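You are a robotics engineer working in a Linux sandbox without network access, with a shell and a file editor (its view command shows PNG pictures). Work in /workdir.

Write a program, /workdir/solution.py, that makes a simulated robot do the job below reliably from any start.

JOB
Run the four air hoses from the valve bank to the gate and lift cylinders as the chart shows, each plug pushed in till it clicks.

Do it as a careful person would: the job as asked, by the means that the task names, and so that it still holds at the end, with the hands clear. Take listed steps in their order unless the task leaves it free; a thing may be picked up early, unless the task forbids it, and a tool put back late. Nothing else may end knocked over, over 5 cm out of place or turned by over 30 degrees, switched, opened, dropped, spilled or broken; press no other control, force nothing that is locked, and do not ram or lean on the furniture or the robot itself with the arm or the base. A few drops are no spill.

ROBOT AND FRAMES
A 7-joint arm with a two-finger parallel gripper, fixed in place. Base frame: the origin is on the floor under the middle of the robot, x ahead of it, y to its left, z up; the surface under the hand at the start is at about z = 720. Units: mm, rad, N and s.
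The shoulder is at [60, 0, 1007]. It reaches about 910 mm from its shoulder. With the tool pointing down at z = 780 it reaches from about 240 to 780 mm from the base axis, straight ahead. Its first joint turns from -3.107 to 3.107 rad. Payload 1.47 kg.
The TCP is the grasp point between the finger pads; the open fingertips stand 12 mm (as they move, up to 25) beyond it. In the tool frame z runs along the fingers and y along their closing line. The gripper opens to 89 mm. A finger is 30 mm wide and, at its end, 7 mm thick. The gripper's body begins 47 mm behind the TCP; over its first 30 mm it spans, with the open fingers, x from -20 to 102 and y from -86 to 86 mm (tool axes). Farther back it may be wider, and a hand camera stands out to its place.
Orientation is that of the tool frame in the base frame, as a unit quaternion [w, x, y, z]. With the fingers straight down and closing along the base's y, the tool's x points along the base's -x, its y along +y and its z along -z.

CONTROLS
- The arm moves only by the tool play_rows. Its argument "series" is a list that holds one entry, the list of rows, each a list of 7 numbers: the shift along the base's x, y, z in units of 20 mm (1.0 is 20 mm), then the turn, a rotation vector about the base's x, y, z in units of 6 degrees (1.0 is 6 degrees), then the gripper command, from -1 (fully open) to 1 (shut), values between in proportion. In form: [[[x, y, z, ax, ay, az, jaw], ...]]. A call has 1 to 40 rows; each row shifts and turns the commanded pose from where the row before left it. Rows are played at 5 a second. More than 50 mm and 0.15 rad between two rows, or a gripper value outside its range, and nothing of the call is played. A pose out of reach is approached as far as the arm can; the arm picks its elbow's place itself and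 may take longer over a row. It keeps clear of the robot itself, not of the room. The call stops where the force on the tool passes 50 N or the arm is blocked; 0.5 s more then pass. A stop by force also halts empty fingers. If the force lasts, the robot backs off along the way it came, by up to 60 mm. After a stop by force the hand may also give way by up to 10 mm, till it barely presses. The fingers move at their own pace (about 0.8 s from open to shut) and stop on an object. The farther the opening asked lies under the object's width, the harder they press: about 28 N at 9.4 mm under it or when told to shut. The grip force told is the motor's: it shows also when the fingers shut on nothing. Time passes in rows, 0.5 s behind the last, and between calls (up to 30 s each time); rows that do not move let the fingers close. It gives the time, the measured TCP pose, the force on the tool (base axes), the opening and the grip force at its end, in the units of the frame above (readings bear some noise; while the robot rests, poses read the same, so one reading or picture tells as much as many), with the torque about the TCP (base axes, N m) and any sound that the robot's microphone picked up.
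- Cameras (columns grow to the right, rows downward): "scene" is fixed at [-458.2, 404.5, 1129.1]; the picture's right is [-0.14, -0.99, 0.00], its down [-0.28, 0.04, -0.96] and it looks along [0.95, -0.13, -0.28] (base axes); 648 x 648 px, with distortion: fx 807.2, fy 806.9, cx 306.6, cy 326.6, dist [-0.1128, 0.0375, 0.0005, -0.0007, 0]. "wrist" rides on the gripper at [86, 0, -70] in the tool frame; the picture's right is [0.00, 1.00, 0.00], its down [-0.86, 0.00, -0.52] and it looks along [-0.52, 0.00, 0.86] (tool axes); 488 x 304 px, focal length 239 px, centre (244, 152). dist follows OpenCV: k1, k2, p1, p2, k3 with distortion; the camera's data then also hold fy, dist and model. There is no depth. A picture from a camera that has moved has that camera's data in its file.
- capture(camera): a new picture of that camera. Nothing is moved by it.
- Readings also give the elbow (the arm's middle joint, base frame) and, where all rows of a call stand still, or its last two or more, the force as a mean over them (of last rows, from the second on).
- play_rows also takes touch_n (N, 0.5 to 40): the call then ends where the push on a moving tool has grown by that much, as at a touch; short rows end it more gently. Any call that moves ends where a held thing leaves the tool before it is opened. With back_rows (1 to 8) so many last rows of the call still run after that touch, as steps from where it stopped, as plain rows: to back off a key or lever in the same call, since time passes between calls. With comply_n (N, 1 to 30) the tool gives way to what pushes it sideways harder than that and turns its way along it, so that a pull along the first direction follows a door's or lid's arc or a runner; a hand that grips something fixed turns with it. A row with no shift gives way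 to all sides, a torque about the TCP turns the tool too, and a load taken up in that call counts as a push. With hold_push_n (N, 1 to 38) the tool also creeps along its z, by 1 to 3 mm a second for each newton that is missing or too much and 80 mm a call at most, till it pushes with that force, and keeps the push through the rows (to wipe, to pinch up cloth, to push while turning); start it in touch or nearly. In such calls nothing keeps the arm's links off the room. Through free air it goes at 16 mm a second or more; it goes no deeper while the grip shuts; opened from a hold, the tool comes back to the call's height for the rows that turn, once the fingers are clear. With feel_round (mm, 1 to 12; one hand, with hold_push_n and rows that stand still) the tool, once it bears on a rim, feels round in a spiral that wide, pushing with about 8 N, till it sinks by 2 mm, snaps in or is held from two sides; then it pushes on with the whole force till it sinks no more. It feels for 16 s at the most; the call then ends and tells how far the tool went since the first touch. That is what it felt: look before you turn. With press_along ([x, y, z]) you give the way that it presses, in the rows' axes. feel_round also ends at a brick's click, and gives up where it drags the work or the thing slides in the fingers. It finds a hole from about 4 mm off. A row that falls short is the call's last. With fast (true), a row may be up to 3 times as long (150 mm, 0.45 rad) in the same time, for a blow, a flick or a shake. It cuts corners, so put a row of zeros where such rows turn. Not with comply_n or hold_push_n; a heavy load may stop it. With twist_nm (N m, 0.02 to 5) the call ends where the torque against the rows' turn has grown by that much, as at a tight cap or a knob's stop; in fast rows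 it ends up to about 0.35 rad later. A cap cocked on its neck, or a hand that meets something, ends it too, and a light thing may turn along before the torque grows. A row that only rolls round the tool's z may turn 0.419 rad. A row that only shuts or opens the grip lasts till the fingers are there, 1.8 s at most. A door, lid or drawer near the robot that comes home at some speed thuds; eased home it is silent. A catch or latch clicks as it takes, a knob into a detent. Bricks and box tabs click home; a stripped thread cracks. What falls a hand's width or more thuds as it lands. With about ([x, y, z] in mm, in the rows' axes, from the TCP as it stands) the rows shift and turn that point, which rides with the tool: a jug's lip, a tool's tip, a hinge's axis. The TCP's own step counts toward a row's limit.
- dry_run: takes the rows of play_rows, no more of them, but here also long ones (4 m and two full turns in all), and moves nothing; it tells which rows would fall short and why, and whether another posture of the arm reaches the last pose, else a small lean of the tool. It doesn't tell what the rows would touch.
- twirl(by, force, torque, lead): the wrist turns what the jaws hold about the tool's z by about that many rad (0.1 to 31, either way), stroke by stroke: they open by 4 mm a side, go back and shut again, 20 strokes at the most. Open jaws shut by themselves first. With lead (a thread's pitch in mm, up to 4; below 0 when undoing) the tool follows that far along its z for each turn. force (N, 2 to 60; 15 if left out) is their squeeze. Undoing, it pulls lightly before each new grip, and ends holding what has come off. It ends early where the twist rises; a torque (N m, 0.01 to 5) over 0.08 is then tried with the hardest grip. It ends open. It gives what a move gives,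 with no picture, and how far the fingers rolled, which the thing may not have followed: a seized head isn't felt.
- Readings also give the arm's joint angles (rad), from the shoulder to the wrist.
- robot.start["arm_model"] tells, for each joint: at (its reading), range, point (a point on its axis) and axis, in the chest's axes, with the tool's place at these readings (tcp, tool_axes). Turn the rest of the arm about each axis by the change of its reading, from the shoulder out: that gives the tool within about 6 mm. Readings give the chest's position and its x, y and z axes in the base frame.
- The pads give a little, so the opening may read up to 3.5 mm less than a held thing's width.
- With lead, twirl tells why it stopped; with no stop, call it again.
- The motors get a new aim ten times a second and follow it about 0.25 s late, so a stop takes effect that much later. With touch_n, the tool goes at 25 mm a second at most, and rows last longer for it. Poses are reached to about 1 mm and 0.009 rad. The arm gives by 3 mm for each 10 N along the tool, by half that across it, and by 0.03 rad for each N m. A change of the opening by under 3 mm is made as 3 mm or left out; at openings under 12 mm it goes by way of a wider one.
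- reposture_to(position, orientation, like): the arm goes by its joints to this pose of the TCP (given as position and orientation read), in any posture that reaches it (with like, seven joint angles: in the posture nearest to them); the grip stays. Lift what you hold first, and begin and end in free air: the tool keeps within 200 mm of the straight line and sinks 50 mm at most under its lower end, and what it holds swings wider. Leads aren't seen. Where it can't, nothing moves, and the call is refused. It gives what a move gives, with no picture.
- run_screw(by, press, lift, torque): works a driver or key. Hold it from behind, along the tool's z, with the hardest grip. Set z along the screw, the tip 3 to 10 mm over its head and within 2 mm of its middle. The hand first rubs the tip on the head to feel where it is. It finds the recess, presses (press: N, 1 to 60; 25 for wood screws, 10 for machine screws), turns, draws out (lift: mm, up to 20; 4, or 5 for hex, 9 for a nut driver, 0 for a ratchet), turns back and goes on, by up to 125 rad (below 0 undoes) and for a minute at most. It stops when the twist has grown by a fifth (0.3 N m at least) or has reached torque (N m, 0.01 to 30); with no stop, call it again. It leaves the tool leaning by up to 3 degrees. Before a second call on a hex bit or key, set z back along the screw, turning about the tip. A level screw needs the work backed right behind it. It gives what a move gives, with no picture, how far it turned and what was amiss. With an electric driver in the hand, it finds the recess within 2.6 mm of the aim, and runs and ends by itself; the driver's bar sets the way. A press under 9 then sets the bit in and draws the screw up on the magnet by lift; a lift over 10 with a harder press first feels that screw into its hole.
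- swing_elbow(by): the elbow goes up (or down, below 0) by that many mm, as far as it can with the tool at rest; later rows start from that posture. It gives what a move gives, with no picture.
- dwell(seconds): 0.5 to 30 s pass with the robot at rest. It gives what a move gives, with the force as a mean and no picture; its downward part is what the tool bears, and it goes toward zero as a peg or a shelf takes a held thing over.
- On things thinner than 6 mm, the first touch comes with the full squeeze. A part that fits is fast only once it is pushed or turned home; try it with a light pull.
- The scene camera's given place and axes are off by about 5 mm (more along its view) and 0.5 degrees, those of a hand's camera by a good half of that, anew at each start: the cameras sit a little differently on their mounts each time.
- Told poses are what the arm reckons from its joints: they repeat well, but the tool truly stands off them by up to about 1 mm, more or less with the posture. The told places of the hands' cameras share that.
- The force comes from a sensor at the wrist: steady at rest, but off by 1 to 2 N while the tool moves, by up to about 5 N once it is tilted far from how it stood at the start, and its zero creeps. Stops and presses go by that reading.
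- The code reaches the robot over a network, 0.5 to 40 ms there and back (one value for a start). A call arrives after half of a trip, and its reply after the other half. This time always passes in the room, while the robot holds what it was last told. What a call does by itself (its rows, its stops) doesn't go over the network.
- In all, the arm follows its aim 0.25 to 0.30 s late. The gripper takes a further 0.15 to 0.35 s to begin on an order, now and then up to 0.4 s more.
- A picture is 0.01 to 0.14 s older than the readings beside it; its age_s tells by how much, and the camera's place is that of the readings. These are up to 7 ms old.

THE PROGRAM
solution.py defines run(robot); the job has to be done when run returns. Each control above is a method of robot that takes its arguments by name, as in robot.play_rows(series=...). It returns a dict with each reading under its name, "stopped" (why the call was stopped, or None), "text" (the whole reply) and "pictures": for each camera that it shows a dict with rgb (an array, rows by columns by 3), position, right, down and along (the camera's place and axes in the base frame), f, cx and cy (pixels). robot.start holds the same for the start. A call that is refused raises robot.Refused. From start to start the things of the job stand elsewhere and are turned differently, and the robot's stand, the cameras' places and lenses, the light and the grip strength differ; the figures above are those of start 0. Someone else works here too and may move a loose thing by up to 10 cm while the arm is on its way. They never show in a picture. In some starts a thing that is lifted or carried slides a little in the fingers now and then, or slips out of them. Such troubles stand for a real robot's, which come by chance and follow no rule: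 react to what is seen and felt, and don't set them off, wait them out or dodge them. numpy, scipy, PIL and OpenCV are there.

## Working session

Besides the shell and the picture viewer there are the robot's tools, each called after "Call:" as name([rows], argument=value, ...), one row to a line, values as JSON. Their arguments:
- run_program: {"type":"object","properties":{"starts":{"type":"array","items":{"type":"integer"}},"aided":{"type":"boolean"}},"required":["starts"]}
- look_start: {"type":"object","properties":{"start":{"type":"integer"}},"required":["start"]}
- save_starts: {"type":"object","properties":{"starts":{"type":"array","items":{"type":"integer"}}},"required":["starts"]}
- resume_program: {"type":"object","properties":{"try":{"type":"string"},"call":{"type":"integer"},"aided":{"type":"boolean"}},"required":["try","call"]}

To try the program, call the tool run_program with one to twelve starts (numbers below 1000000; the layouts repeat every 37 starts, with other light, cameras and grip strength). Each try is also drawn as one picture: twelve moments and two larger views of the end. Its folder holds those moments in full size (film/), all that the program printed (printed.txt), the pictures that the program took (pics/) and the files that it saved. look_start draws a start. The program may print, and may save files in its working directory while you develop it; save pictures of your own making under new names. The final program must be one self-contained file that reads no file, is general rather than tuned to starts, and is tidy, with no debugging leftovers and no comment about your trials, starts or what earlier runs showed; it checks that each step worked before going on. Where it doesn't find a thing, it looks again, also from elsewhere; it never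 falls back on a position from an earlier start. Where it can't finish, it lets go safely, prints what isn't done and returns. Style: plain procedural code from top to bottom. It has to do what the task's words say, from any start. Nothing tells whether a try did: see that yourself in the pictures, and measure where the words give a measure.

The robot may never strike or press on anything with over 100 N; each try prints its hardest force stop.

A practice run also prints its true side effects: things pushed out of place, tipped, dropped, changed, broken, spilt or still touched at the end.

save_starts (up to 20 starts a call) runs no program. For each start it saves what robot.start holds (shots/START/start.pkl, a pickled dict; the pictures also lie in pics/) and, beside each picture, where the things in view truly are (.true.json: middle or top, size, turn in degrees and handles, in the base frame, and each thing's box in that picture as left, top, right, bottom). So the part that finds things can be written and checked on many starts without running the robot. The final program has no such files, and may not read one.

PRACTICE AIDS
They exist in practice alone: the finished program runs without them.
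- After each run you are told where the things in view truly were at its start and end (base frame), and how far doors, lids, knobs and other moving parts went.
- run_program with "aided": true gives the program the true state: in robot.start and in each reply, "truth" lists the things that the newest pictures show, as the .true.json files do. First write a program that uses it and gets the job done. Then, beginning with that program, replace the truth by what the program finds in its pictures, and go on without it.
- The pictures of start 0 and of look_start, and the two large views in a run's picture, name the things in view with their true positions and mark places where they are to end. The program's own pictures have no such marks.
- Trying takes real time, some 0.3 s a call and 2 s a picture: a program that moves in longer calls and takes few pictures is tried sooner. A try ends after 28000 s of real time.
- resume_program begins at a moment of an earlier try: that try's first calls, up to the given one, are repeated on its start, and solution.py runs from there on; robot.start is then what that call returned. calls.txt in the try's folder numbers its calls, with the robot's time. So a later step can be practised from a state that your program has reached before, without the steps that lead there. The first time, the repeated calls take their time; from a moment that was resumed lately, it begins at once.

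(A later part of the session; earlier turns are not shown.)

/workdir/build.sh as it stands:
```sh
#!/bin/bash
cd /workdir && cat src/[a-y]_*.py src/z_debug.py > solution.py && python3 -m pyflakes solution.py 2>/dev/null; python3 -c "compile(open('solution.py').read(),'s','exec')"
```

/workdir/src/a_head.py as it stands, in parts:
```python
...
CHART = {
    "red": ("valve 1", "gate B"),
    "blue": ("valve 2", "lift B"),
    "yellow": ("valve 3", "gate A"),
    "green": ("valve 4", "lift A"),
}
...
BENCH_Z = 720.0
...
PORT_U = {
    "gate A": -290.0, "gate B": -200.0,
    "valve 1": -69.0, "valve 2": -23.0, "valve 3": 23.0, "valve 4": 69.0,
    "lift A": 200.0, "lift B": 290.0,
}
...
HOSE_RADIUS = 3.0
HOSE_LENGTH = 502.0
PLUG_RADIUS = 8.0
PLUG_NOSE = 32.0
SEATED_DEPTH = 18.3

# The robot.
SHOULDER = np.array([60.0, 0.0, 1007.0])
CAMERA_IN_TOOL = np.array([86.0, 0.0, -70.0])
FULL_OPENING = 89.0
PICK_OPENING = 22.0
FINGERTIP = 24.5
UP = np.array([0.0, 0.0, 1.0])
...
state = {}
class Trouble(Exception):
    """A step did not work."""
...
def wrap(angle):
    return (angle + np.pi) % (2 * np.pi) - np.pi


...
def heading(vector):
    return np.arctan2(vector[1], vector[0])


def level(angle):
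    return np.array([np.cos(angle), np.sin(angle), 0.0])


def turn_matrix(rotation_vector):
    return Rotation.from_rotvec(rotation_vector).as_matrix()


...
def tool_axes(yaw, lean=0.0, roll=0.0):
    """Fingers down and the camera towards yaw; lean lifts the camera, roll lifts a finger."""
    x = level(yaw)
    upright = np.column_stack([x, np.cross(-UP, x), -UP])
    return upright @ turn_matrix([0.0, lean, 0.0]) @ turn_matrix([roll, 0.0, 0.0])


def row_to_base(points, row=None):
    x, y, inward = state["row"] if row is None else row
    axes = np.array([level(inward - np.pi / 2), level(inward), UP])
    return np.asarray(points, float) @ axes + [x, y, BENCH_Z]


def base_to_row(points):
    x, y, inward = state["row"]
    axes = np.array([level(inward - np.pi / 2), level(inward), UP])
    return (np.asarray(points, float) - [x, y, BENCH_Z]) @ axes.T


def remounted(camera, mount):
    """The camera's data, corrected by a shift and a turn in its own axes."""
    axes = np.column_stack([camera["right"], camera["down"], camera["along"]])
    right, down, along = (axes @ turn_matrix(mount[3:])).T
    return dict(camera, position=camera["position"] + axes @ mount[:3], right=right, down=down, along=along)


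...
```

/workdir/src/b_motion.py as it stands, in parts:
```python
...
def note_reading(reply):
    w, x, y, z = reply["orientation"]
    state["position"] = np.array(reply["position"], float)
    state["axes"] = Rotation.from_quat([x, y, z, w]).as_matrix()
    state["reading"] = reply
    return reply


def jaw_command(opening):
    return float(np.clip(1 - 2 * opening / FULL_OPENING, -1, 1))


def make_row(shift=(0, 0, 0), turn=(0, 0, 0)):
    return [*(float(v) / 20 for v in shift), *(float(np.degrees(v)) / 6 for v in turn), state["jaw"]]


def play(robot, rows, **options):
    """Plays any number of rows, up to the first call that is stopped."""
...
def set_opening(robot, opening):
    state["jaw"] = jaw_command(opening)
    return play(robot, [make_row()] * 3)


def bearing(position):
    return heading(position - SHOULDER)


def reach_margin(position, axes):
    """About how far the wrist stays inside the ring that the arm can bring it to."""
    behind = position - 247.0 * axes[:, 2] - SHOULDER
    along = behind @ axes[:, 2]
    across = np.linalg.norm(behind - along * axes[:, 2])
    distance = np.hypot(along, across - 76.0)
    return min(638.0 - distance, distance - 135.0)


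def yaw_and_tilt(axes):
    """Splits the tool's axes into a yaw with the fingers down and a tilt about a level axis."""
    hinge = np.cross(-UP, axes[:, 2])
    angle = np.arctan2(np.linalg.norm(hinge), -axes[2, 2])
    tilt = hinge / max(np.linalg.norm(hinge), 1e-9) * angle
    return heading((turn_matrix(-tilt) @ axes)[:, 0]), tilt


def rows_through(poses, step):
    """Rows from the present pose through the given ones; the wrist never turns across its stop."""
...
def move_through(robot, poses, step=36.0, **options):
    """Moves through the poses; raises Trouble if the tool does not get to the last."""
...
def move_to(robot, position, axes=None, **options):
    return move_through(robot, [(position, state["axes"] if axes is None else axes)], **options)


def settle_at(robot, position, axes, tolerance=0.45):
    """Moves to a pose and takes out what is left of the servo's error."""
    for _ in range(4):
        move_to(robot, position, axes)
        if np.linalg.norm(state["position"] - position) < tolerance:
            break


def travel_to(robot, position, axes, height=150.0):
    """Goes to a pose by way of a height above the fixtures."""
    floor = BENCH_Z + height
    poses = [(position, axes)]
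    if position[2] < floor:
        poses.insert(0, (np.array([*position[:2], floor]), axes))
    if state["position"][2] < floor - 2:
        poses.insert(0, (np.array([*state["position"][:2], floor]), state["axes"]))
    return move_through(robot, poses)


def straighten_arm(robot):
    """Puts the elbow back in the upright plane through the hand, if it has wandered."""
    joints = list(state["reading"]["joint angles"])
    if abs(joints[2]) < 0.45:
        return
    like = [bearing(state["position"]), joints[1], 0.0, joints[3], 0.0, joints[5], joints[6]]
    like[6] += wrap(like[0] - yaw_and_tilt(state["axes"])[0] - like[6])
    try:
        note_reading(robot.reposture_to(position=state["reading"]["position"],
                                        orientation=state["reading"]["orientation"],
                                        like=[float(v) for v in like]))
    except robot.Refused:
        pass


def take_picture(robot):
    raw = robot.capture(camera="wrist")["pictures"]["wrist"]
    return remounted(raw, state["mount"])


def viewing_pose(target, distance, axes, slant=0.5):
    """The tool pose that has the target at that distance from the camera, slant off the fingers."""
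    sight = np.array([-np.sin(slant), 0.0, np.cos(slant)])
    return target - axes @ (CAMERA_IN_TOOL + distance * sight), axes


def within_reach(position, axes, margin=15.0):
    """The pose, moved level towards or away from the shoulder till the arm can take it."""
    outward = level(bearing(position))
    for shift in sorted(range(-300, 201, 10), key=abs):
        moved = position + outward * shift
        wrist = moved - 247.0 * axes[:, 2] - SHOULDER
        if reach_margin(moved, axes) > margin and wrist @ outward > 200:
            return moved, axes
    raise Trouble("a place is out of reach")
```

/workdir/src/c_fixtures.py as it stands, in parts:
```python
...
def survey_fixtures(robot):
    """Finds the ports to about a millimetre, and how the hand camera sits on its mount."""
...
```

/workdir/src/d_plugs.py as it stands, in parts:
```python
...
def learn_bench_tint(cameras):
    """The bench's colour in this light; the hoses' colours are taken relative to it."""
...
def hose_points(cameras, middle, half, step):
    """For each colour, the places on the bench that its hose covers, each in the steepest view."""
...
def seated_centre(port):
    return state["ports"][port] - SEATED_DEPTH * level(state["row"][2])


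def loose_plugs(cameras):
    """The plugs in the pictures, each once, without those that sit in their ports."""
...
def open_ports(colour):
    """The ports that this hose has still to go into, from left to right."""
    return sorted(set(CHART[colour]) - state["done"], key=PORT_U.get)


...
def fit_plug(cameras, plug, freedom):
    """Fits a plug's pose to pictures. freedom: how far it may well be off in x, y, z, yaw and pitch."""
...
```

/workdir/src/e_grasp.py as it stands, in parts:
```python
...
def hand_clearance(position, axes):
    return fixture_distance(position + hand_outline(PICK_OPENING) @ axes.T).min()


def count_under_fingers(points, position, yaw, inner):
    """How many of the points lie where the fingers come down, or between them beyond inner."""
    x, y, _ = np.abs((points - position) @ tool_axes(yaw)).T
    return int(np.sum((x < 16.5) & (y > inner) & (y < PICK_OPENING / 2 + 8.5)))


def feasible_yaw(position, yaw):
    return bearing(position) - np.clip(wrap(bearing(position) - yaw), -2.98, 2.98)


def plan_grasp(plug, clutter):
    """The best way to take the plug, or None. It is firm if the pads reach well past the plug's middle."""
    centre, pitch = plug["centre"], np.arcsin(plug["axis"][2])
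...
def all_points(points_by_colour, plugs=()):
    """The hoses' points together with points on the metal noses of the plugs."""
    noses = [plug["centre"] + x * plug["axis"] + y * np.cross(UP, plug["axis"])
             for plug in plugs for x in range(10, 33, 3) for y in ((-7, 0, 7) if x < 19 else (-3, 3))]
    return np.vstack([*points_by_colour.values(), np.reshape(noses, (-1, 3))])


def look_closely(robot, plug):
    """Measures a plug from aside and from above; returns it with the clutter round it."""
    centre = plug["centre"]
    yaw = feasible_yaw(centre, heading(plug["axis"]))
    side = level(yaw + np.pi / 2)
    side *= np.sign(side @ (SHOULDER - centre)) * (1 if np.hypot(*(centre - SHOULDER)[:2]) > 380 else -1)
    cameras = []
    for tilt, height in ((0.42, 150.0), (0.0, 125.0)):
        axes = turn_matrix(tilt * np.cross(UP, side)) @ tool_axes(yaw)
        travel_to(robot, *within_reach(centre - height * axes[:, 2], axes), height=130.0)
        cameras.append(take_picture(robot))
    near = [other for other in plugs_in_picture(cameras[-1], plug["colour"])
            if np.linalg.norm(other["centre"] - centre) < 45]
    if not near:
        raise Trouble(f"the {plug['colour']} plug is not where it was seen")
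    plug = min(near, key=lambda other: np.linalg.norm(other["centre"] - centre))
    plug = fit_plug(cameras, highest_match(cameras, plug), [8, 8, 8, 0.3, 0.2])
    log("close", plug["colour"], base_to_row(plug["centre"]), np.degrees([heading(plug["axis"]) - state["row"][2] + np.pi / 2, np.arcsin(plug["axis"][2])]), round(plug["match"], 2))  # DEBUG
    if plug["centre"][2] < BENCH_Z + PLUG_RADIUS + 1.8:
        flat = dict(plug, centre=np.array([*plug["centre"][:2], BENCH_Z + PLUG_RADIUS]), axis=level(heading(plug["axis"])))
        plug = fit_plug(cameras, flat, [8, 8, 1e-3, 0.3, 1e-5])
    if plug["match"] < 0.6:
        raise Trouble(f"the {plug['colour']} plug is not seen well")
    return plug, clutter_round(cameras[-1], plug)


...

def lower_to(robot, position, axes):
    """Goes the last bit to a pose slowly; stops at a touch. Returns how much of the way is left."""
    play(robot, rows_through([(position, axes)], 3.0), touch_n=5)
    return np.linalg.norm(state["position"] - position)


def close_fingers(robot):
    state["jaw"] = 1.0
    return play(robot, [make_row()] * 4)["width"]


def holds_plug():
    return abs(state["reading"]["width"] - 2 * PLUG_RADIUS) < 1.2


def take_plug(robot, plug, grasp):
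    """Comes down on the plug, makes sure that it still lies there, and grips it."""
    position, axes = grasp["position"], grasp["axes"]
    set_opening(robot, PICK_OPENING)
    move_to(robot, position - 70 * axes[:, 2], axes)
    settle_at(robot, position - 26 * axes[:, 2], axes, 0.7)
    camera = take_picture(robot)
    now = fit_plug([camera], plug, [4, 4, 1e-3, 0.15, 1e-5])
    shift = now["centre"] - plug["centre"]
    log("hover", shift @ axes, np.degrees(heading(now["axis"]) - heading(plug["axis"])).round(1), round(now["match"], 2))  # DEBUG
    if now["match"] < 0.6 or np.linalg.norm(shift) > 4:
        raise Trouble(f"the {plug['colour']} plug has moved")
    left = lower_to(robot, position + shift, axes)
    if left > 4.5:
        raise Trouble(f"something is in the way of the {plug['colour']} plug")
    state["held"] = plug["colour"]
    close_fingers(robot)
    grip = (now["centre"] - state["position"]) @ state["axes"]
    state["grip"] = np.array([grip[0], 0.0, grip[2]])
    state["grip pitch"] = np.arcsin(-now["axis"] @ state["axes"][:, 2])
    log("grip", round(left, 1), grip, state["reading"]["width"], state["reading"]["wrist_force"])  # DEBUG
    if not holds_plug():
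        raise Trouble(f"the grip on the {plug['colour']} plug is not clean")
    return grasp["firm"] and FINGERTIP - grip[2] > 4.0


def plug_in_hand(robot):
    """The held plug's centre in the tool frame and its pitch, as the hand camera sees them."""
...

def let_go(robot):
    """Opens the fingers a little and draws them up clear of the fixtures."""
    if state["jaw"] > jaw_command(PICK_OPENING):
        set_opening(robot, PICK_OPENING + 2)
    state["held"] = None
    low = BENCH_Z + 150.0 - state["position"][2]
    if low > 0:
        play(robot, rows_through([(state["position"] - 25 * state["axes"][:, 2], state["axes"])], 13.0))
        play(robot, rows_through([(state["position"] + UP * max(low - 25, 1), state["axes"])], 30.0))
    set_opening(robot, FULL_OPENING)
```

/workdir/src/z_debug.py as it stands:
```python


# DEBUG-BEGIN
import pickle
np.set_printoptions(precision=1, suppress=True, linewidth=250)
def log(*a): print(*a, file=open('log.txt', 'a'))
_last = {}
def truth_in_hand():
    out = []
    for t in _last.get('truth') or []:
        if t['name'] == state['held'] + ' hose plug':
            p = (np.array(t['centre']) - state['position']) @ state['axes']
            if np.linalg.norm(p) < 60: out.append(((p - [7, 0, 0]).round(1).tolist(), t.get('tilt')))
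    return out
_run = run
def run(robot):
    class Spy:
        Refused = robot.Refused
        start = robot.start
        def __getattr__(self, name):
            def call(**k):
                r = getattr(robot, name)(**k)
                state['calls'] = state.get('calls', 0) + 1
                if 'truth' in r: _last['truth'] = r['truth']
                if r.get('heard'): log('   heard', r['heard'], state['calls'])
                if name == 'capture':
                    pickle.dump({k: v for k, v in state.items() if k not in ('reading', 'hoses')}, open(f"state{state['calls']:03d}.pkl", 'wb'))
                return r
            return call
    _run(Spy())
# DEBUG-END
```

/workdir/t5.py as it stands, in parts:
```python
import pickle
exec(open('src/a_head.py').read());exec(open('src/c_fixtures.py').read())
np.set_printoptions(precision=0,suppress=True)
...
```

```bash
cd /workdir && mkdir -p old && cp -r src old/src_v1 && python3 - <<'E'
import re
def sub(f,a,b):
    s=open(f).read();assert s.count(a)==1,(f,a,s.count(a));open(f,'w').write(s.replace(a,b))
f='src/b_motion.py'
s=open(f).read()
i=s.index('def travel_to');j=s.index('def viewing_pose')
s=s[:i]+'''def straighten_arm(robot):
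    """Puts the elbow back in the upright plane through the hand, if it has wandered."""
    joints = list(state["reading"]["joint angles"])
    if abs(joints[2]) < 0.45 or bearing(state["position"]) > MAST_BEARING:
        return
    like = [bearing(state["position"]), joints[1], 0.0, joints[3], 0.0, joints[5], joints[6]]
    like[6] += wrap(like[0] - yaw_and_tilt(state["axes"])[0] - like[6])
    try:
        note_reading(robot.reposture_to(position=state["reading"]["position"],
                                        orientation=state["reading"]["orientation"],
                                        like=[float(v) for v in like]))
    except robot.Refused:
        pass


def travel_to(robot, position, axes, height=150.0):
    """Takes the empty hand as near to a pose as it gets, by way of a height above the fixtures."""
    floor = BENCH_Z + height
    if state["position"][2] < floor - 2:
        move_to(robot, np.array([*state["position"][:2], floor]))
    joints = state["reading"]["joint angles"]
    if bearing(position) > MAST_BEARING + 0.15 and (joints[2] < 0.1 or joints[0] > MAST_BEARING + 0.25):
        # With the arm stretched out, the elbow passes the robot's mast on the open side.
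        way = SHOULDER * [1, 1, 0] + 540.0 * level(MAST_BEARING - 0.15) + (BENCH_Z + 220.0) * UP
        play(robot, rows_through([(way, tool_axes(feasible_yaw(way, yaw_and_tilt(axes)[0])))], 36.0))
        straighten_arm(robot)
    above = np.array([*position[:2], max(position[2], floor)])
    play(robot, rows_through([(above, axes)] + [(position, axes)] * int(position[2] < floor), 36.0))
    if np.linalg.norm(state["position"] - position) > 6: log("   short", base_to_row(position) if "row" in state else position, np.linalg.norm(state["position"] - position).round(), np.round(state["reading"]["joint angles"], 1), state["reading"]["stopped"])  # DEBUG


def take_picture(robot):
    raw = robot.capture(camera="wrist")["pictures"]["wrist"]
    return remounted(raw, state["mount"])


def look_down_on(robot, place, yaw, lean):
    """A picture with the camera at that place, or as near to it as the arm gets."""
    axes = tool_axes(yaw, lean)
    travel_to(robot, *within_reach(place - axes @ CAMERA_IN_TOOL, axes), height=130.0)
    return take_picture(robot)


'''+s[j:]
s=s.replace('''def reach_margin(''','''def feasible_yaw(position, yaw):
    """The nearest yaw that the wrist's stop allows at that place."""
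    return bearing(position) - np.clip(wrap(bearing(position) - yaw), -2.98, 2.98)


def reach_margin(''')
open(f,'w').write(s)
sub('src/a_head.py','FULL_OPENING = 89.0','MAST_BEARING = 1.72\nFULL_OPENING = 89.0')
f='src/e_grasp.py'
sub(f,'''def feasible_yaw(position, yaw):
    return bearing(position) - np.clip(wrap(bearing(position) - yaw), -2.98, 2.98)


''','')
sub(f,'''    cameras = []
    for tilt, height in ((0.42, 150.0), (0.0, 125.0)):
        axes = turn_matrix(tilt * np.cross(UP, side)) @ tool_axes(yaw)
        travel_to(robot, *within_reach(centre - height * axes[:, 2], axes), height=130.0)
        cameras.append(take_picture(robot))
''','''    axes = turn_matrix(0.42 * np.cross(UP, side)) @ tool_axes(yaw)
    travel_to(robot, *within_reach(centre - 150.0 * axes[:, 2], axes), height=130.0)
    cameras = [take_picture(robot), look_down_on(robot, centre + 215.0 * UP + 10.0 * level(yaw), yaw, 0.25)]
''')
sub(f,'''    move_to(robot, position - 70 * axes[:, 2], axes)
    settle_at(robot, position - 26 * axes[:, 2], axes, 0.7)
''','''    hover(robot, position, axes)
''')
sub(f,'''    set_opening(robot, PICK_OPENING)
    hover(''','''    hover(''')
sub(f,'''def lower_to(''','''def hover(robot, position, axes):
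    """Brings the half-open fingers to just above a grasp."""
    state["jaw"] = jaw_command(PICK_OPENING)
    move_through(robot, [(position - 120 * axes[:, 2], axes), (position - 70 * axes[:, 2], axes)])
    settle_at(robot, position - 26 * axes[:, 2], axes, 0.7)


def lower_to(''')
sub(f,'''def let_go(robot):''','''def take_hose(robot, colour, ends):
    """Pinches a hose where it lies clear on the bench, as near to one of the ends as may be."""
    for closely in (False, True):
        points, others = state["hoses"][colour], other_hoses(colour)
        if closely:
            camera = look_down_on(robot, spot + 220.0 * UP, yaw, 0.25)
            near = hose_points([camera], spot, 70.0, 1.5)
            points, others = near.pop(colour), all_points(near)
            points, ends = points, [spot]
        found = None
        distance = [min((np.linalg.norm(point - end) for end in ends), default=0.0) for point in points]
        for index in np.argsort(distance)[::3]:
            piece = points[np.linalg.norm(points - points[index], axis=1) < 22]
            spot = piece.mean(0)
            spread, directions = np.linalg.eigh(np.cov((piece - spot).T, bias=True) + 1e-9 * np.eye(3))
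            yaw = heading(directions[:, 2] * np.sign(directions[:, 2] @ level(bearing(spot))))
            position = np.array([*spot[:2], BENCH_Z + FINGERTIP + 0.5])
            if (spread[2] > 110 and spread[1] < 7 and base_to_row(spot)[1] > -185
                    and reach_margin(position, tool_axes(yaw)) > 4 and hand_clearance(position, tool_axes(yaw)) > 2
                    and count_under_fingers(others, position, yaw, -1.0) == 0):
                found = position
                break
        if found is None:
            raise Trouble(f"the {colour} hose lies clear nowhere")
    hover(robot, found, tool_axes(yaw))
    lower_to(robot, found, tool_axes(yaw))
    state.update({"held": colour, "grip": np.array([0.0, 0.0, FINGERTIP - PLUG_RADIUS])})
    if not 2.5 < close_fingers(robot) < 2 * HOSE_RADIUS + 1.5:
        raise Trouble(f"the grip on the {colour} hose is not clean")


def other_hoses(colour):
    return all_points({name: points for name, points in state["hoses"].items() if name != colour})


def let_go(robot):''')
E
cat > src/f_carry.py <<'E'
# ---------------------------------------------------------------- carrying

def tilted_outward(place, axes, offset, margin=20.0):
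    """The pose that has the tool's point offset at that place, tilted no more than the reach asks."""
    hinge = np.cross(level(bearing(place)), UP)
    poses = [turn_matrix(hinge * tilt) @ axes for tilt in np.arange(0, 1.45, 0.02)]
    poses = [(place - tilted @ offset, tilted) for tilted in poses]
    margins = np.minimum([reach_margin(*pose) for pose in poses], margin)
    return poses[np.argmax(margins)]


def carry_through(robot, poses, step=26.0):
    move_through(robot, poses, step)
    if state["reading"]["width"] < 2.5:
        raise Trouble(f"the {state['held']} hose slipped out")


def held_centre():
    return state["position"] + state["axes"] @ state["grip"]


def held_station():
    """The held plug's place and heading in the row frame."""
    outward = bearing(held_centre())
    angle = wrap(outward - state["row"][2]) + np.pi / 2 - wrap(outward - yaw_and_tilt(state["axes"])[0])
    return np.append(base_to_row(held_centre()), angle)


def glide(robot, *stations):
    """Takes the held plug through stations (u, n, z, heading in the row frame), easing in and out."""
    stations = np.array([held_station(), *stations], float)
    marks = np.append(0, np.cumsum(np.linalg.norm(np.diff(stations, axis=0) * [1, 1, 1, 200], axis=1)))
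    count = int(np.clip(marks[-1] / 18, 4, 38))
    poses = []
    for mark in marks[-1] * (0.5 - 0.5 * np.cos(np.linspace(0, np.pi, count + 1)[1:])):
        *place, angle = (np.interp(mark, marks, values) for values in stations.T)
        place = row_to_base(place)
        axes = tool_axes(feasible_yaw(place, state["row"][2] - np.pi / 2 + angle))
        poses.append(tilted_outward(place, axes, state["grip"]))
    carry_through(robot, poses, 45.0)
    if abs(state["reading"]["joint angles"][2]) > 0.5 and bearing(state["position"]) < MAST_BEARING:
        try:
            note_reading(robot.swing_elbow(by=200))
        except robot.Refused:
            pass


def lift_off(robot):
    """Draws the held plug up along the fingers till the hand is over the fixtures."""
    rise = max(BENCH_Z + 75.0 - held_centre()[2], 1.0)
    carry_through(robot, [(state["position"] - rise * state["axes"][:, 2], state["axes"])], 12.0)


def free_spot(wish, angle):
    """A place (u, n) near the wished one where the held plug can be taken again with ease."""
    u, n = np.mgrid[-120:61:10, 0:61:5]
    n = 125.0 + n if wish[1] > 25 else -66.0 - n
    spots = np.column_stack([np.clip(wish[0] + u.ravel(), -545, 400), n.ravel(), np.zeros(n.size)])
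    clutter = cKDTree(np.vstack([base_to_row(other_hoses(state["held"])), [1e4, 1e4, 0]]))
    room = np.min([clutter.query(spots + x * level(angle))[0] for x in (-20, 0, 25)], axis=0)
    beyond = np.maximum(np.hypot(*(row_to_base(spots) - SHOULDER)[:, :2].T) - 700, 0)
    cost = 0.12 * np.linalg.norm(spots[:, :2] - wish, axis=1) - np.minimum(room, 36) + beyond
    return spots[cost.argmin(), :2]


def put_down(robot, wish, angle):
    """Lays the held plug on a free spot near the wished one and lets go."""
    u, n = free_spot(wish, angle)
    log("   put down", u, n)  # DEBUG
    here = held_station()
    glide(robot, [u, n, min(here[2], 110.0), angle], [u, n, 32.0, angle])
    lower_to(robot, state["position"] - (held_centre()[2] - BENCH_Z - PLUG_RADIUS - 1.0) * UP, state["axes"])
    let_go(robot)


def waiting_place(colour):
    """Where a hose's left plug should lie while its right plug is put in."""
    u = max(PORT_U[port] for port in CHART[colour]) - HOSE_LENGTH + 30.0
    return np.array([u, -66.0 if u > -200 else -80.0])


def draw_to_waiting_place(robot):
    """Draws the hose along the row by the held plug, and lays that plug down in front of it."""
    u, n, z, _ = held_station()
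    wish = waiting_place(state["held"])
    if n < 25:
        put_down(robot, np.minimum(wish, [u, 0.0]), np.pi)
    else:
        glide(robot, [wish[0] + 50, REAR_LANE, max(z, 110.0), np.pi], [wish[0] + 30, 110.0, 170.0, np.pi + 0.1],
              [wish[0] + 30, -40.0, 150.0, np.pi + 0.35])
        put_down(robot, wish, np.pi + 0.3)


def hoist_hose(robot):
    """Lifts the whole hose free by the held plug and lays it out straight, along the row."""
    u, n, _, angle = held_station()
    lane = REAR_LANE - 20 if n > 25 else FRONT_LANE
    top = HOSE_LENGTH + 100.0
    glide(robot, [u, lane, 170.0, angle], [np.clip(u, -110.0, 200.0), lane, top, angle])
    left = waiting_place(state["held"])[0]
    right = left + HOSE_LENGTH - 70.0
    lane = REAR_LANE - 20 if right < 0 else FRONT_LANE
    glide(robot, [right, lane, top, np.pi])
    glide(robot, [right, lane, HOSE_LENGTH, np.pi], [right - 110.0, lane, HOSE_LENGTH - 150.0, np.pi],
          [left + 70.0, lane, 140.0, np.pi])


# ---------------------------------------------------------------- plugging in

def plugging_pose(port, gap):
    """The tool pose that holds the plug straight in line with the port, that far short of home."""
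    inward = state["row"][2]
    seated = seated_centre(port)
    for roll in sorted(np.radians(np.arange(-24, 25, 2)), key=abs):
        axes = turn_matrix(roll * level(inward)) @ tool_axes(inward, -state["grip pitch"])
        if reach_margin(seated - axes @ state["grip"], axes) > 18:
            break
    return seated - gap * level(inward) - axes @ state["grip"], axes


def carry_to_port(robot, port):
    """Brings the held plug over the port. It is turned last, so that the hose is drawn, not pushed."""
    u, n, _, angle = held_station()
    goal = PORT_U[port]
    if n > -20:
        glide(robot, [u, n, 190.0, angle], [goal + 10, -45.0, 180.0, 0.0], [goal, -45.0, 110.0, np.pi / 2])
    elif len(open_ports(state["held"])) == 2:
        glide(robot, [goal + 10, -50.0, 130.0, 0.0], [goal, -45.0, 110.0, np.pi / 2])
    else:
        glide(robot, [(u + goal) / 2, -60.0, 170.0, (angle + np.pi / 2) / 2], [goal, -45.0, 130.0, np.pi / 2])


def gap_left(port):
    """How far the held plug is from sitting home in the port."""
    return (seated_centre(port) - held_centre()) @ level(state["row"][2])


def push_till_click(robot, port, reach, force):
    """Pushes the held plug in from where it is, feeling for the hole on the way; tells if it clicked."""
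    inward = level(state["row"][2])
    along = [float(v) for v in inward]
    position = state["position"]  # DEBUG
    steps = [([make_row(inward)] * int(gap_left(port) + 6), dict(touch_n=4)),
             ([make_row()] * 10, dict(hold_push_n=27, feel_round=reach, press_along=along)),
             ([make_row()] * 10, dict(hold_push_n=force, press_along=along))]
    for rows, options in steps:
        reply = play(robot, rows, **options)
        log("   push", port, round(gap_left(port), 1), (state["position"] - position) @ state["axes"], np.array(reply["wrist_force"]) @ state["axes"], reply.get("heard"), reply["width"])  # DEBUG
        if "snap" in str(reply.get("heard")):
            return True
        if not holds_plug():
            raise Trouble(f"the {state['held']} plug slipped out at {port}")
        if "feel_round" in options and gap_left(port) > 10:
            break
    return False


def push_home(robot, port):
    for attempt in range(3):
        settle_at(robot, *plugging_pose(port, PLUG_NOSE - SEATED_DEPTH + 4.0))
        before = state["position"]
        if push_till_click(robot, port, 5 + 2 * attempt, 32 + 3 * attempt):
            return
        move_to(robot, before, step=5.0)
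    raise Trouble(f"the {state['held']} plug did not click into {port}")


def colour_at(port):
    return next(colour for colour, ports in CHART.items() if port in ports)


def measure_gaps(robot, ports):
    """Looks down on neighbouring ports: how far each one's plug is from home; None if it has none."""
    inward = state["row"][2]
    middle = np.mean([seated_centre(port) for port in ports], axis=0)
    camera = look_down_on(robot, middle + 190.0 * UP - 8.0 * level(inward), inward, 0.25)
    gaps = {}
    for port in ports:
        expected = dict(colour=colour_at(port), centre=seated_centre(port) - 2 * level(inward), axis=level(inward))
        plug = fit_plug([camera], expected, [5, 5, 1e-3, 0.05, 1e-5])
        offset = base_to_row(plug["centre"]) - base_to_row(seated_centre(port))
        gaps[port] = -offset[1] if plug["match"] > 0.6 and abs(offset[0]) < 4 and offset[1] > -14 else None
        log("   gap", port, offset, round(plug["match"], 2))  # DEBUG
    return gaps


def take_from_port(robot, port, gap):
    """Grips the plug that sticks in a port."""
    state.update({"grip": np.array([3.0, 0.0, FINGERTIP - 7.0]), "grip pitch": 0.0})
    position, axes = plugging_pose(port, gap)
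    hover(robot, position, axes)
    if lower_to(robot, position, axes) > 4.5:
        raise Trouble(f"something is in the way at {port}")
    state["held"] = colour_at(port)
    close_fingers(robot)
    if not holds_plug():
        raise Trouble(f"the grip on the plug in {port} is not clean")


def check_ports(robot, ports):
    """Sees which of the ports have their plug home, and pushes home those that stick out."""
    for port, gap in measure_gaps(robot, ports).items():
        state["done"].discard(port)
        if gap is not None and gap > HOME_TOLERANCE:
            take_from_port(robot, port, gap)
            push_till_click(robot, port, 3, 36)
            let_go(robot)
            gap = measure_gaps(robot, [port])[port]
        if gap is not None and gap <= HOME_TOLERANCE:
            state["done"].add(port)


E
cat > src/g_main.py <<'E'
# ---------------------------------------------------------------- the steps of the job

def grip_plug(robot, plug):
    """Looks closely at a loose plug, takes it and lifts it; tells whether the grip is firm."""
    plug, clutter = look_closely(robot, plug)
    grasp = plan_grasp(plug, clutter)
    if grasp is None:
        raise Trouble(f"there is no room for the fingers at the {plug['colour']} plug")
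    firm = take_plug(robot, plug, grasp)
    lift_off(robot)
    return firm


def connect(robot, colour, plug):
    """Puts the plug into its port, or at least lays it where it can be gripped better."""
    port = open_ports(colour)[-1]
    if not grip_plug(robot, plug):
        u, n, _, angle = held_station()
        put_down(robot, np.array([u, n]), angle)
        return
    carry_to_port(robot, port)
    plug_in_hand(robot)  # DEBUG
    push_home(robot, port)
    state["done"].add(port)
    let_go(robot)
    check_ports(robot, [port])


def draw(robot, colour, plug):
    """Brings a loose hose's left plug to its waiting place."""
    grip_plug(robot, plug)
    draw_to_waiting_place(robot)


def lay_out(robot, colour, plug):
    """Lays out a loose hose anew."""
    grip_plug(robot, plug)
    hoist_hose(robot)
    draw_to_waiting_place(robot)


def start_over(robot, colour, plug):
    """Takes out the first plug of a hose whose other plug can't be got at, and lays the hose out anew."""
    port, = set(CHART[colour]) & state["done"]
    gap = measure_gaps(robot, [port])[port]
    if gap is None:
        state["done"].discard(port)
        return
    take_from_port(robot, port, gap)
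    move_to(robot, *plugging_pose(port, 26.0), step=3.0)
    if not holds_plug():
        raise Trouble(f"the {colour} plug did not come out of {port}")
    state["done"].discard(port)
    lift_off(robot)
    hoist_hose(robot)
    draw_to_waiting_place(robot)


def pull_clear(robot, colour, plug):
    """Pulls a hose into the open by its body, when the fingers can't get at its plugs."""
    take_hose(robot, colour, [plug["centre"]] if plug else [])
    lift_off(robot)
    u, n, _, angle = held_station()
    put_down(robot, np.array([u - 40.0 * np.sign(u), REAR_LANE if n > 25 else -110.0]), angle)


# ---------------------------------------------------------------- choosing the next step

def look_over(robot, places, n, z, lean):
    """Pictures from above, along the row."""
    cameras = []
    for u in places[::-1] if base_to_row(state["position"])[0] > 0 else places:
        cameras.append(look_down_on(robot, row_to_base([u, n, z]), state["row"][2], lean))
        straighten_arm(robot)
    return cameras


def steps_for(colour, plugs):
    """What could be done next with one hose: (cost, step, plug). The front hoses come first."""
    own = sorted((plug for plug in plugs if plug["colour"] == colour), key=lambda plug: base_to_row(plug["centre"])[0])
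    if not open_ports(colour):
        return []
    if len(open_ports(colour)) == 1:
        return [(0, connect, plug) for plug in own] + [(45, start_over, None)]
    rank = {"blue": 5, "green": 15}.get(colour, 70)
    steps = [(rank + 30, lay_out, plug) for plug in own] + [(rank + 55, pull_clear, plug) for plug in own or [None]]
    if len(own) == 2:
        u, n, _ = base_to_row(own[0]["centre"])
        if u < waiting_place(colour)[0] + 45 and -135 < n < -10:
            steps.append((rank - 12 * (rank > 50), connect, own[1]))
        else:
            steps.append((rank if rank > 50 else rank / 10, draw, own[0]))
            if n < -10 and (colour, draw, False) in state["tries"]:
                steps.append((rank + 8, connect, own[1]))
    return steps


def step_key(colour, step, plug):
    return colour, step, step is not draw and plug is not None and base_to_row(plug["centre"])[0] > waiting_place(colour)[0] + 250


def rated_steps(plugs):
    """All steps, the best first; hard grips and earlier tries count against a step."""
    rated = []
    for colour in CHART:
        for cost, step, plug in steps_for(colour, plugs):
            if step in (connect, draw, lay_out):
                clutter = all_points({"hoses": other_hoses(colour)}, [other for other in plugs if other is not plug])
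                grasp = plan_grasp(plug, clutter)
                cost += (0 if grasp["firm"] else 8) if grasp else 60 if plan_grasp(plug, clutter[:0]) is None else 22
            cost += 18 * state["tries"].get(step_key(colour, step, plug), 0)
            rated.append((cost, colour, step, plug))
    return sorted(rated, key=lambda entry: entry[0])


def choose_step(robot):
    """Looks in front of the fixtures, then behind them, then more closely, till a good step shows."""
    views = [([-230.0, 0.0, 200.0], -30.0, 400.0, 0.2), ([-230.0, 0.0, 200.0], 130.0, 400.0, 0.4),
             ([-430.0, -250.0, -80.0, 100.0, 280.0], -60.0, 260.0, 0.15)]
    cameras = []
    for index, view in enumerate(views):
        cameras += look_over(robot, *view)
        if "bench tint" not in state:
            learn_bench_tint(cameras)
        state["hoses"] = hose_points(cameras, row_to_base([0, 0, 0]), 700.0, 3.0)
        steps = rated_steps(loose_plugs(cameras))
        log("steps", [(round(c), k[0], s.__name__, p and base_to_row(p["centre"])[:2].round().tolist()) for c, k, s, p in steps[:4]])  # DEBUG
        if steps[0][2] in (connect, draw) and (steps[0][0] < 40 or index > 0):
            break
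    return steps[0][1:]


def free_the_hand(robot):
    """After a step has failed: lays down what is still held, and draws the hand up."""
    if state["held"] and holds_plug():
        try:
            lift_off(robot)
            u, n, _, _ = held_station()
            if len(open_ports(state["held"])) == 1:
                put_down(robot, waiting_place(state["held"]) + [65.0, 0.0], np.pi)
            else:
                put_down(robot, np.array([u + 50.0, n]), 0.0 if held_station()[3] < 2.0 else np.pi)
        except Trouble as trouble:
            print(trouble)
    let_go(robot)


def run(robot):
    state.clear()
    state.update(jaw=-1.0, mount=np.zeros(6), done=set(), tries={}, held=None)
    note_reading(robot.start)
    survey_fixtures(robot)
    work(robot)


def work(robot):
    names = list(PORT_U)
    for _ in range(22):
        try:
            if len(state["done"]) == len(names):
                for first in range(0, len(names), 2):
                    check_ports(robot, names[first:first + 2])
                if len(state["done"]) == len(names):
                    break
            colour, step, plug = choose_step(robot)
            key = step_key(colour, step, plug)
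            state["tries"][key] = state["tries"].get(key, 0) + 1
            log("===", step.__name__, colour, state["reading"]["time"], state["calls"])  # DEBUG
            step(robot, colour, plug)
        except Trouble as trouble:
            log("TROUBLE", trouble, state["reading"]["time"], state["calls"], state["reading"]["stopped"], base_to_row(state["position"]), np.round(state["reading"]["joint angles"], 2))  # DEBUG
            free_the_hand(robot)
    look_over(robot, [-230.0, 0.0, 200.0], -30.0, 400.0, 0.2)
    print("done", len(state["done"]))


E
python3 - <<'E'
f='/workdir/src/a_head.py';s=open(f).read()
s=s.replace("SEATED_DEPTH = 18.3\n","SEATED_DEPTH = 18.3\nHOME_TOLERANCE = 2.8\nFRONT_LANE = -85.0\nREAR_LANE = 160.0\n");open(f,'w').write(s)
f='/workdir/src/g_main.py';s=open(f).read()
s=s.replace("(colour, draw, False) in",'(colour, "draw", False) in').replace("    return colour, step, step is not draw and plug is not None and base_to_row(plug[\"centre\"])[0] > waiting_place(colour)[0] + 250",
"    on_right = plug is not None and base_to_row(plug[\"centre\"])[0] > waiting_place(colour)[0] + 250\n    return colour, step.__name__, bool(on_right and step is not draw)");open(f,'w').write(s)
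E
./build.sh
```

```text
(no output)
```

Call:
run_program(starts=[2,5,7,13,19,25], aided=true)

```text
start 2: the program ran to its end; ended at 1046 s after 691 calls; force stops 0; side effects: none; picture: runs/019_start2/film.png
truly, at the start (base frame, mm): red air hose middle [634.0, 260.0, 724.0]; red hose plug middle [445.0, 435.0, 728.0], turned 62.0 degrees; red hose plug middle [819.0, 83.0, 728.0], turned 93.0 degrees; blue air hose middle [388.0, 192.0, 724.0]; blue hose plug middle [197.0, 365.0, 728.0], turned 70.0 degrees; blue hose plug middle [579.0, 18.0, 728.0], turned -144.0 degrees; yellow air hose middle [610.0, 360.0, 725.0]; yellow hose plug middle [440.0, 542.0, 728.0], turned -120.0 degrees; yellow hose plug middle [691.0, 125.0, 728.0], turned -9.0 degrees; green air hose middle [509.0, 38.0, 724.0]; green hose plug middle [327.0, 221.0, 728.0], turned 141.0 degrees; green hose plug middle [690.0, -145.0, 728.0], turned -157.0 degrees; hose chart middle [775.0, 405.0, 853.0], turned -48.0 degrees
truly, at the end (base frame, mm): red air hose middle [325.0, 180.0, 740.0]; red hose plug middle [374.0, 317.0, 762.0], turned 135.0 degrees; red hose plug middle [467.0, 225.0, 762.0], turned 135.0 degrees; blue air hose middle [529.0, 5.0, 739.0]; blue hose plug middle [499.0, 192.0, 762.0], turned -42.0 degrees; blue hose plug middle [720.0, -29.0, 762.0], turned -119.0 degrees; yellow air hose middle [340.0, 192.0, 748.0]; yellow hose plug middle [311.0, 381.0, 762.0], turned -46.0 degrees; yellow hose plug middle [532.0, 160.0, 762.0], turned -42.0 degrees; green air hose middle [520.0, -17.0, 744.0]; green hose plug middle [564.0, 127.0, 762.0], turned -44.0 degrees; green hose plug middle [657.0, 34.0, 762.0], turned -45.0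 degrees
done 8

start 5: the program ran to its end; ended at 680 s after 464 calls; force stops 1, the hardest at 50 N; side effects: none; picture: runs/019_start5/film.png
truly, at the start (base frame, mm): red air hose middle [480.0, 369.0, 724.0]; red hose plug middle [295.0, 548.0, 728.0], turned -171.0 degrees; red hose plug middle [665.0, 190.0, 728.0], turned -159.0 degrees; blue air hose middle [288.0, 199.0, 724.0]; blue hose plug middle [106.0, 382.0, 728.0], turned 72.0 degrees; blue hose plug middle [471.0, 17.0, 728.0], turned -146.0 degrees; yellow air hose middle [580.0, 385.0, 724.0]; yellow hose plug middle [381.0, 549.0, 728.0], turned -147.0 degrees; yellow hose plug middle [779.0, 220.0, 728.0], turned 158.0 degrees; green air hose middle [521.0, 70.0, 724.0]; green hose plug middle [342.0, 256.0, 728.0], turned 138.0 degrees; green hose plug middle [700.0, -116.0, 728.0], turned -156.0 degrees
truly, at the end (base frame, mm): red air hose middle [289.0, 216.0, 739.0]; red hose plug middle [339.0, 353.0, 762.0], turned 133.0 degrees; red hose plug middle [431.0, 260.0, 762.0], turned 136.0 degrees; blue air hose middle [493.0, 41.0, 739.0]; blue hose plug middle [464.0, 227.0, 762.0], turned -42.0 degrees; blue hose plug middle [685.0, 6.0, 762.0], turned -49.0 degrees; yellow air hose middle [305.0, 227.0, 747.0]; yellow hose plug middle [275.0, 416.0, 762.0], turned -46.0 degrees; yellow hose plug middle [496.0, 195.0, 762.0], turned -44.0 degrees; green air hose middle [485.0, 19.0, 745.0]; green hose plug middle [529.0, 162.0, 762.0], turned -45.0 degrees; green hose plug middle [621.0, 70.0, 762.0], turned -45.0 degrees
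done 8

start 7: the program ran to its end; ended at 1028 s after 705 calls; force stops 1, the hardest at 50 N; side effects: none; picture: runs/019_start7/film.png
truly, at the start (base frame, mm): red air hose middle [556.0, 300.0, 724.0]; red hose plug middle [382.0, 490.0, 728.0], turned -174.0 degrees; red hose plug middle [731.0, 110.0, 728.0], turned -163.0 degrees; blue air hose middle [463.0, 146.0, 724.0]; blue hose plug middle [284.0, 332.0, 728.0], turned 71.0 degrees; blue hose plug middle [641.0, -41.0, 728.0], turned -147.0 degrees; yellow air hose middle [688.0, 258.0, 724.0]; yellow hose plug middle [486.0, 419.0, 728.0], turned -146.0 degrees; yellow hose plug middle [889.0, 97.0, 728.0], turned 159.0 degrees; green air hose middle [384.0, 137.0, 724.0]; green hose plug middle [189.0, 306.0, 728.0], turned 143.0 degrees; green hose plug middle [579.0, -32.0, 728.0], turned -150.0 degrees
truly, at the end (base frame, mm): red air hose middle [318.0, 438.0, 764.0]; red hose plug middle [76.0, 512.0, 730.0], turned 71.0 degrees; red hose plug middle [548.0, 341.0, 731.0], turned -118.0 degrees; blue air hose middle [529.0, 4.0, 741.0]; blue hose plug middle [499.0, 192.0, 762.0], turned -43.0 degrees; blue hose plug middle [720.0, -29.0, 762.0], turned -51.0 degrees; yellow air hose middle [373.0, 385.0, 763.0]; yellow hose plug middle [135.0, 447.0, 732.0], turned 75.0 degrees; yellow hose plug middle [617.0, 334.0, 728.0], turned -104.0 degrees; green air hose middle [509.0, -3.0, 739.0]; green hose plug middle [564.0, 127.0, 762.0], turned -48.0 degrees; green hose plug middle [657.0, 35.0, 762.0], turned -69.0 degrees
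done 4

start 13: the program ran to its end; ended at 642 s after 433 calls; force stops 0; side effects: none; picture: runs/019_start13/film.png
truly, at the start (base frame, mm): red air hose middle [273.0, 603.0, 724.0]; red hose plug middle [15.0, 604.0, 728.0], turned -127.0 degrees; red hose plug middle [531.0, 603.0, 728.0], turned -115.0 degrees; blue air hose middle [254.0, 328.0, 724.0]; blue hose plug middle [-4.0, 332.0, 728.0], turned 116.0 degrees; blue hose plug middle [512.0, 324.0, 728.0], turned -102.0 degrees; yellow air hose middle [316.0, 665.0, 724.0]; yellow hose plug middle [58.0, 659.0, 728.0], turned -106.0 degrees; yellow hose plug middle [574.0, 671.0, 728.0], turned -161.0 degrees; green air hose middle [170.0, 423.0, 724.0]; green hose plug middle [-87.0, 415.0, 728.0], turned -174.0 degrees; green hose plug middle [428.0, 431.0, 728.0], turned -108.0 degrees
truly, at the end (base frame, mm): red air hose middle [102.0, 357.0, 739.0]; red hose plug middle [40.0, 489.0, 762.0], turned 179.0 degrees; red hose plug middle [171.0, 489.0, 762.0], turned -180.0 degrees; blue air hose middle [371.0, 377.0, 744.0]; blue hose plug middle [217.0, 489.0, 762.0], turned 2.0 degrees; blue hose plug middle [530.0, 489.0, 762.0], turned -6.0 degrees; yellow air hose middle [104.0, 376.0, 747.0]; yellow hose plug middle [-50.0, 489.0, 762.0], turned -1.0 degrees; yellow hose plug middle [263.0, 489.0, 762.0], turned 0.0 degrees; green air hose middle [363.0, 358.0, 739.0]; green hose plug middle [309.0, 489.0, 762.0], turned -3.0 degrees; green hose plug middle [440.0, 489.0, 762.0], turned -2.0 degrees
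done 8

start 19: the program ran to its end; ended at 760 s after 469 calls; force stops 3, the hardest at 50 N; side effects: none; picture: runs/019_start19/film.png
truly, at the start (base frame, mm): red air hose middle [206.0, 590.0, 724.0]; red hose plug middle [-50.0, 562.0, 728.0], turned 151.0 degrees; red hose plug middle [463.0, 616.0, 728.0], turned -149.0 degrees; blue air hose middle [60.0, 372.0, 724.0]; blue hose plug middle [-197.0, 358.0, 728.0], turned 106.0 degrees; blue hose plug middle [318.0, 385.0, 728.0], turned -95.0 degrees; yellow air hose middle [257.0, 555.0, 725.0]; yellow hose plug middle [25.0, 655.0, 728.0], turned -120.0 degrees; yellow hose plug middle [508.0, 539.0, 728.0], turned 102.0 degrees; green air hose middle [216.0, 347.0, 725.0]; green hose plug middle [-40.0, 379.0, 729.0], turned 4.0 degrees; green hose plug middle [472.0, 318.0, 728.0], turned -101.0 degrees
truly, at the end (base frame, mm): red air hose middle [0.0, 307.0, 740.0]; red hose plug middle [-60.0, 439.0, 762.0], turned 179.0 degrees; red hose plug middle [71.0, 439.0, 762.0], turned -179.0 degrees; blue air hose middle [271.0, 327.0, 742.0]; blue hose plug middle [117.0, 439.0, 762.0], turned -1.0 degrees; blue hose plug middle [430.0, 439.0, 762.0], turned -8.0 degrees; yellow air hose middle [10.0, 326.0, 750.0]; yellow hose plug middle [-150.0, 439.0, 762.0], turned 2.0 degrees; yellow hose plug middle [163.0, 439.0, 762.0], turned 0.0 degrees; green air hose middle [263.0, 308.0, 738.0]; green hose plug middle [209.0, 439.0, 762.0], turned -3.0 degrees; green hose plug middle [340.0, 439.0, 762.0], turned -160.0 degrees
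done 8

start 25: the program ran to its end; ended at 1052 s after 745 calls; force stops 0; side effects: none; picture: runs/019_start25/film.png
truly, at the start (base frame, mm): red air hose middle [527.0, -402.0, 725.0]; red hose plug middle [495.0, -146.0, 728.0], turned -172.0 degrees; red hose plug middle [558.0, -659.0, 728.0], turned 7.0 degrees; blue air hose middle [250.0, -431.0, 724.0]; blue hose plug middle [221.0, -178.0, 728.0], turned -172.0 degrees; blue hose plug middle [222.0, -686.0, 728.0], turned 153.0 degrees; yellow air hose middle [520.0, -321.0, 724.0]; yellow hose plug middle [538.0, -64.0, 728.0], turned 159.0 degrees; yellow hose plug middle [487.0, -577.0, 728.0], turned 137.0 degrees; green air hose middle [320.0, -338.0, 724.0]; green hose plug middle [330.0, -80.0, 728.0], turned 152.0 degrees; green hose plug middle [309.0, -596.0, 728.0], turned 159.0 degrees
truly, at the end (base frame, mm): red air hose middle [427.0, -18.0, 764.0]; red hose plug middle [524.0, -245.0, 732.0], turned 33.0 degrees; blue air hose middle [277.0, -471.0, 742.0]; blue hose plug middle [389.0, -317.0, 762.0], turned -85.0 degrees; blue hose plug middle [389.0, -630.0, 762.0], turned 90.0 degrees; yellow air hose middle [432.0, -97.0, 757.0]; yellow hose plug middle [572.0, -304.0, 728.0], turned -151.0 degrees; green air hose middle [258.0, -462.0, 739.0]; green hose plug middle [389.0, -409.0, 762.0], turned -96.0 degrees; green hose plug middle [389.0, -540.0, 762.0], turned 172.0 degrees
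done 4
```

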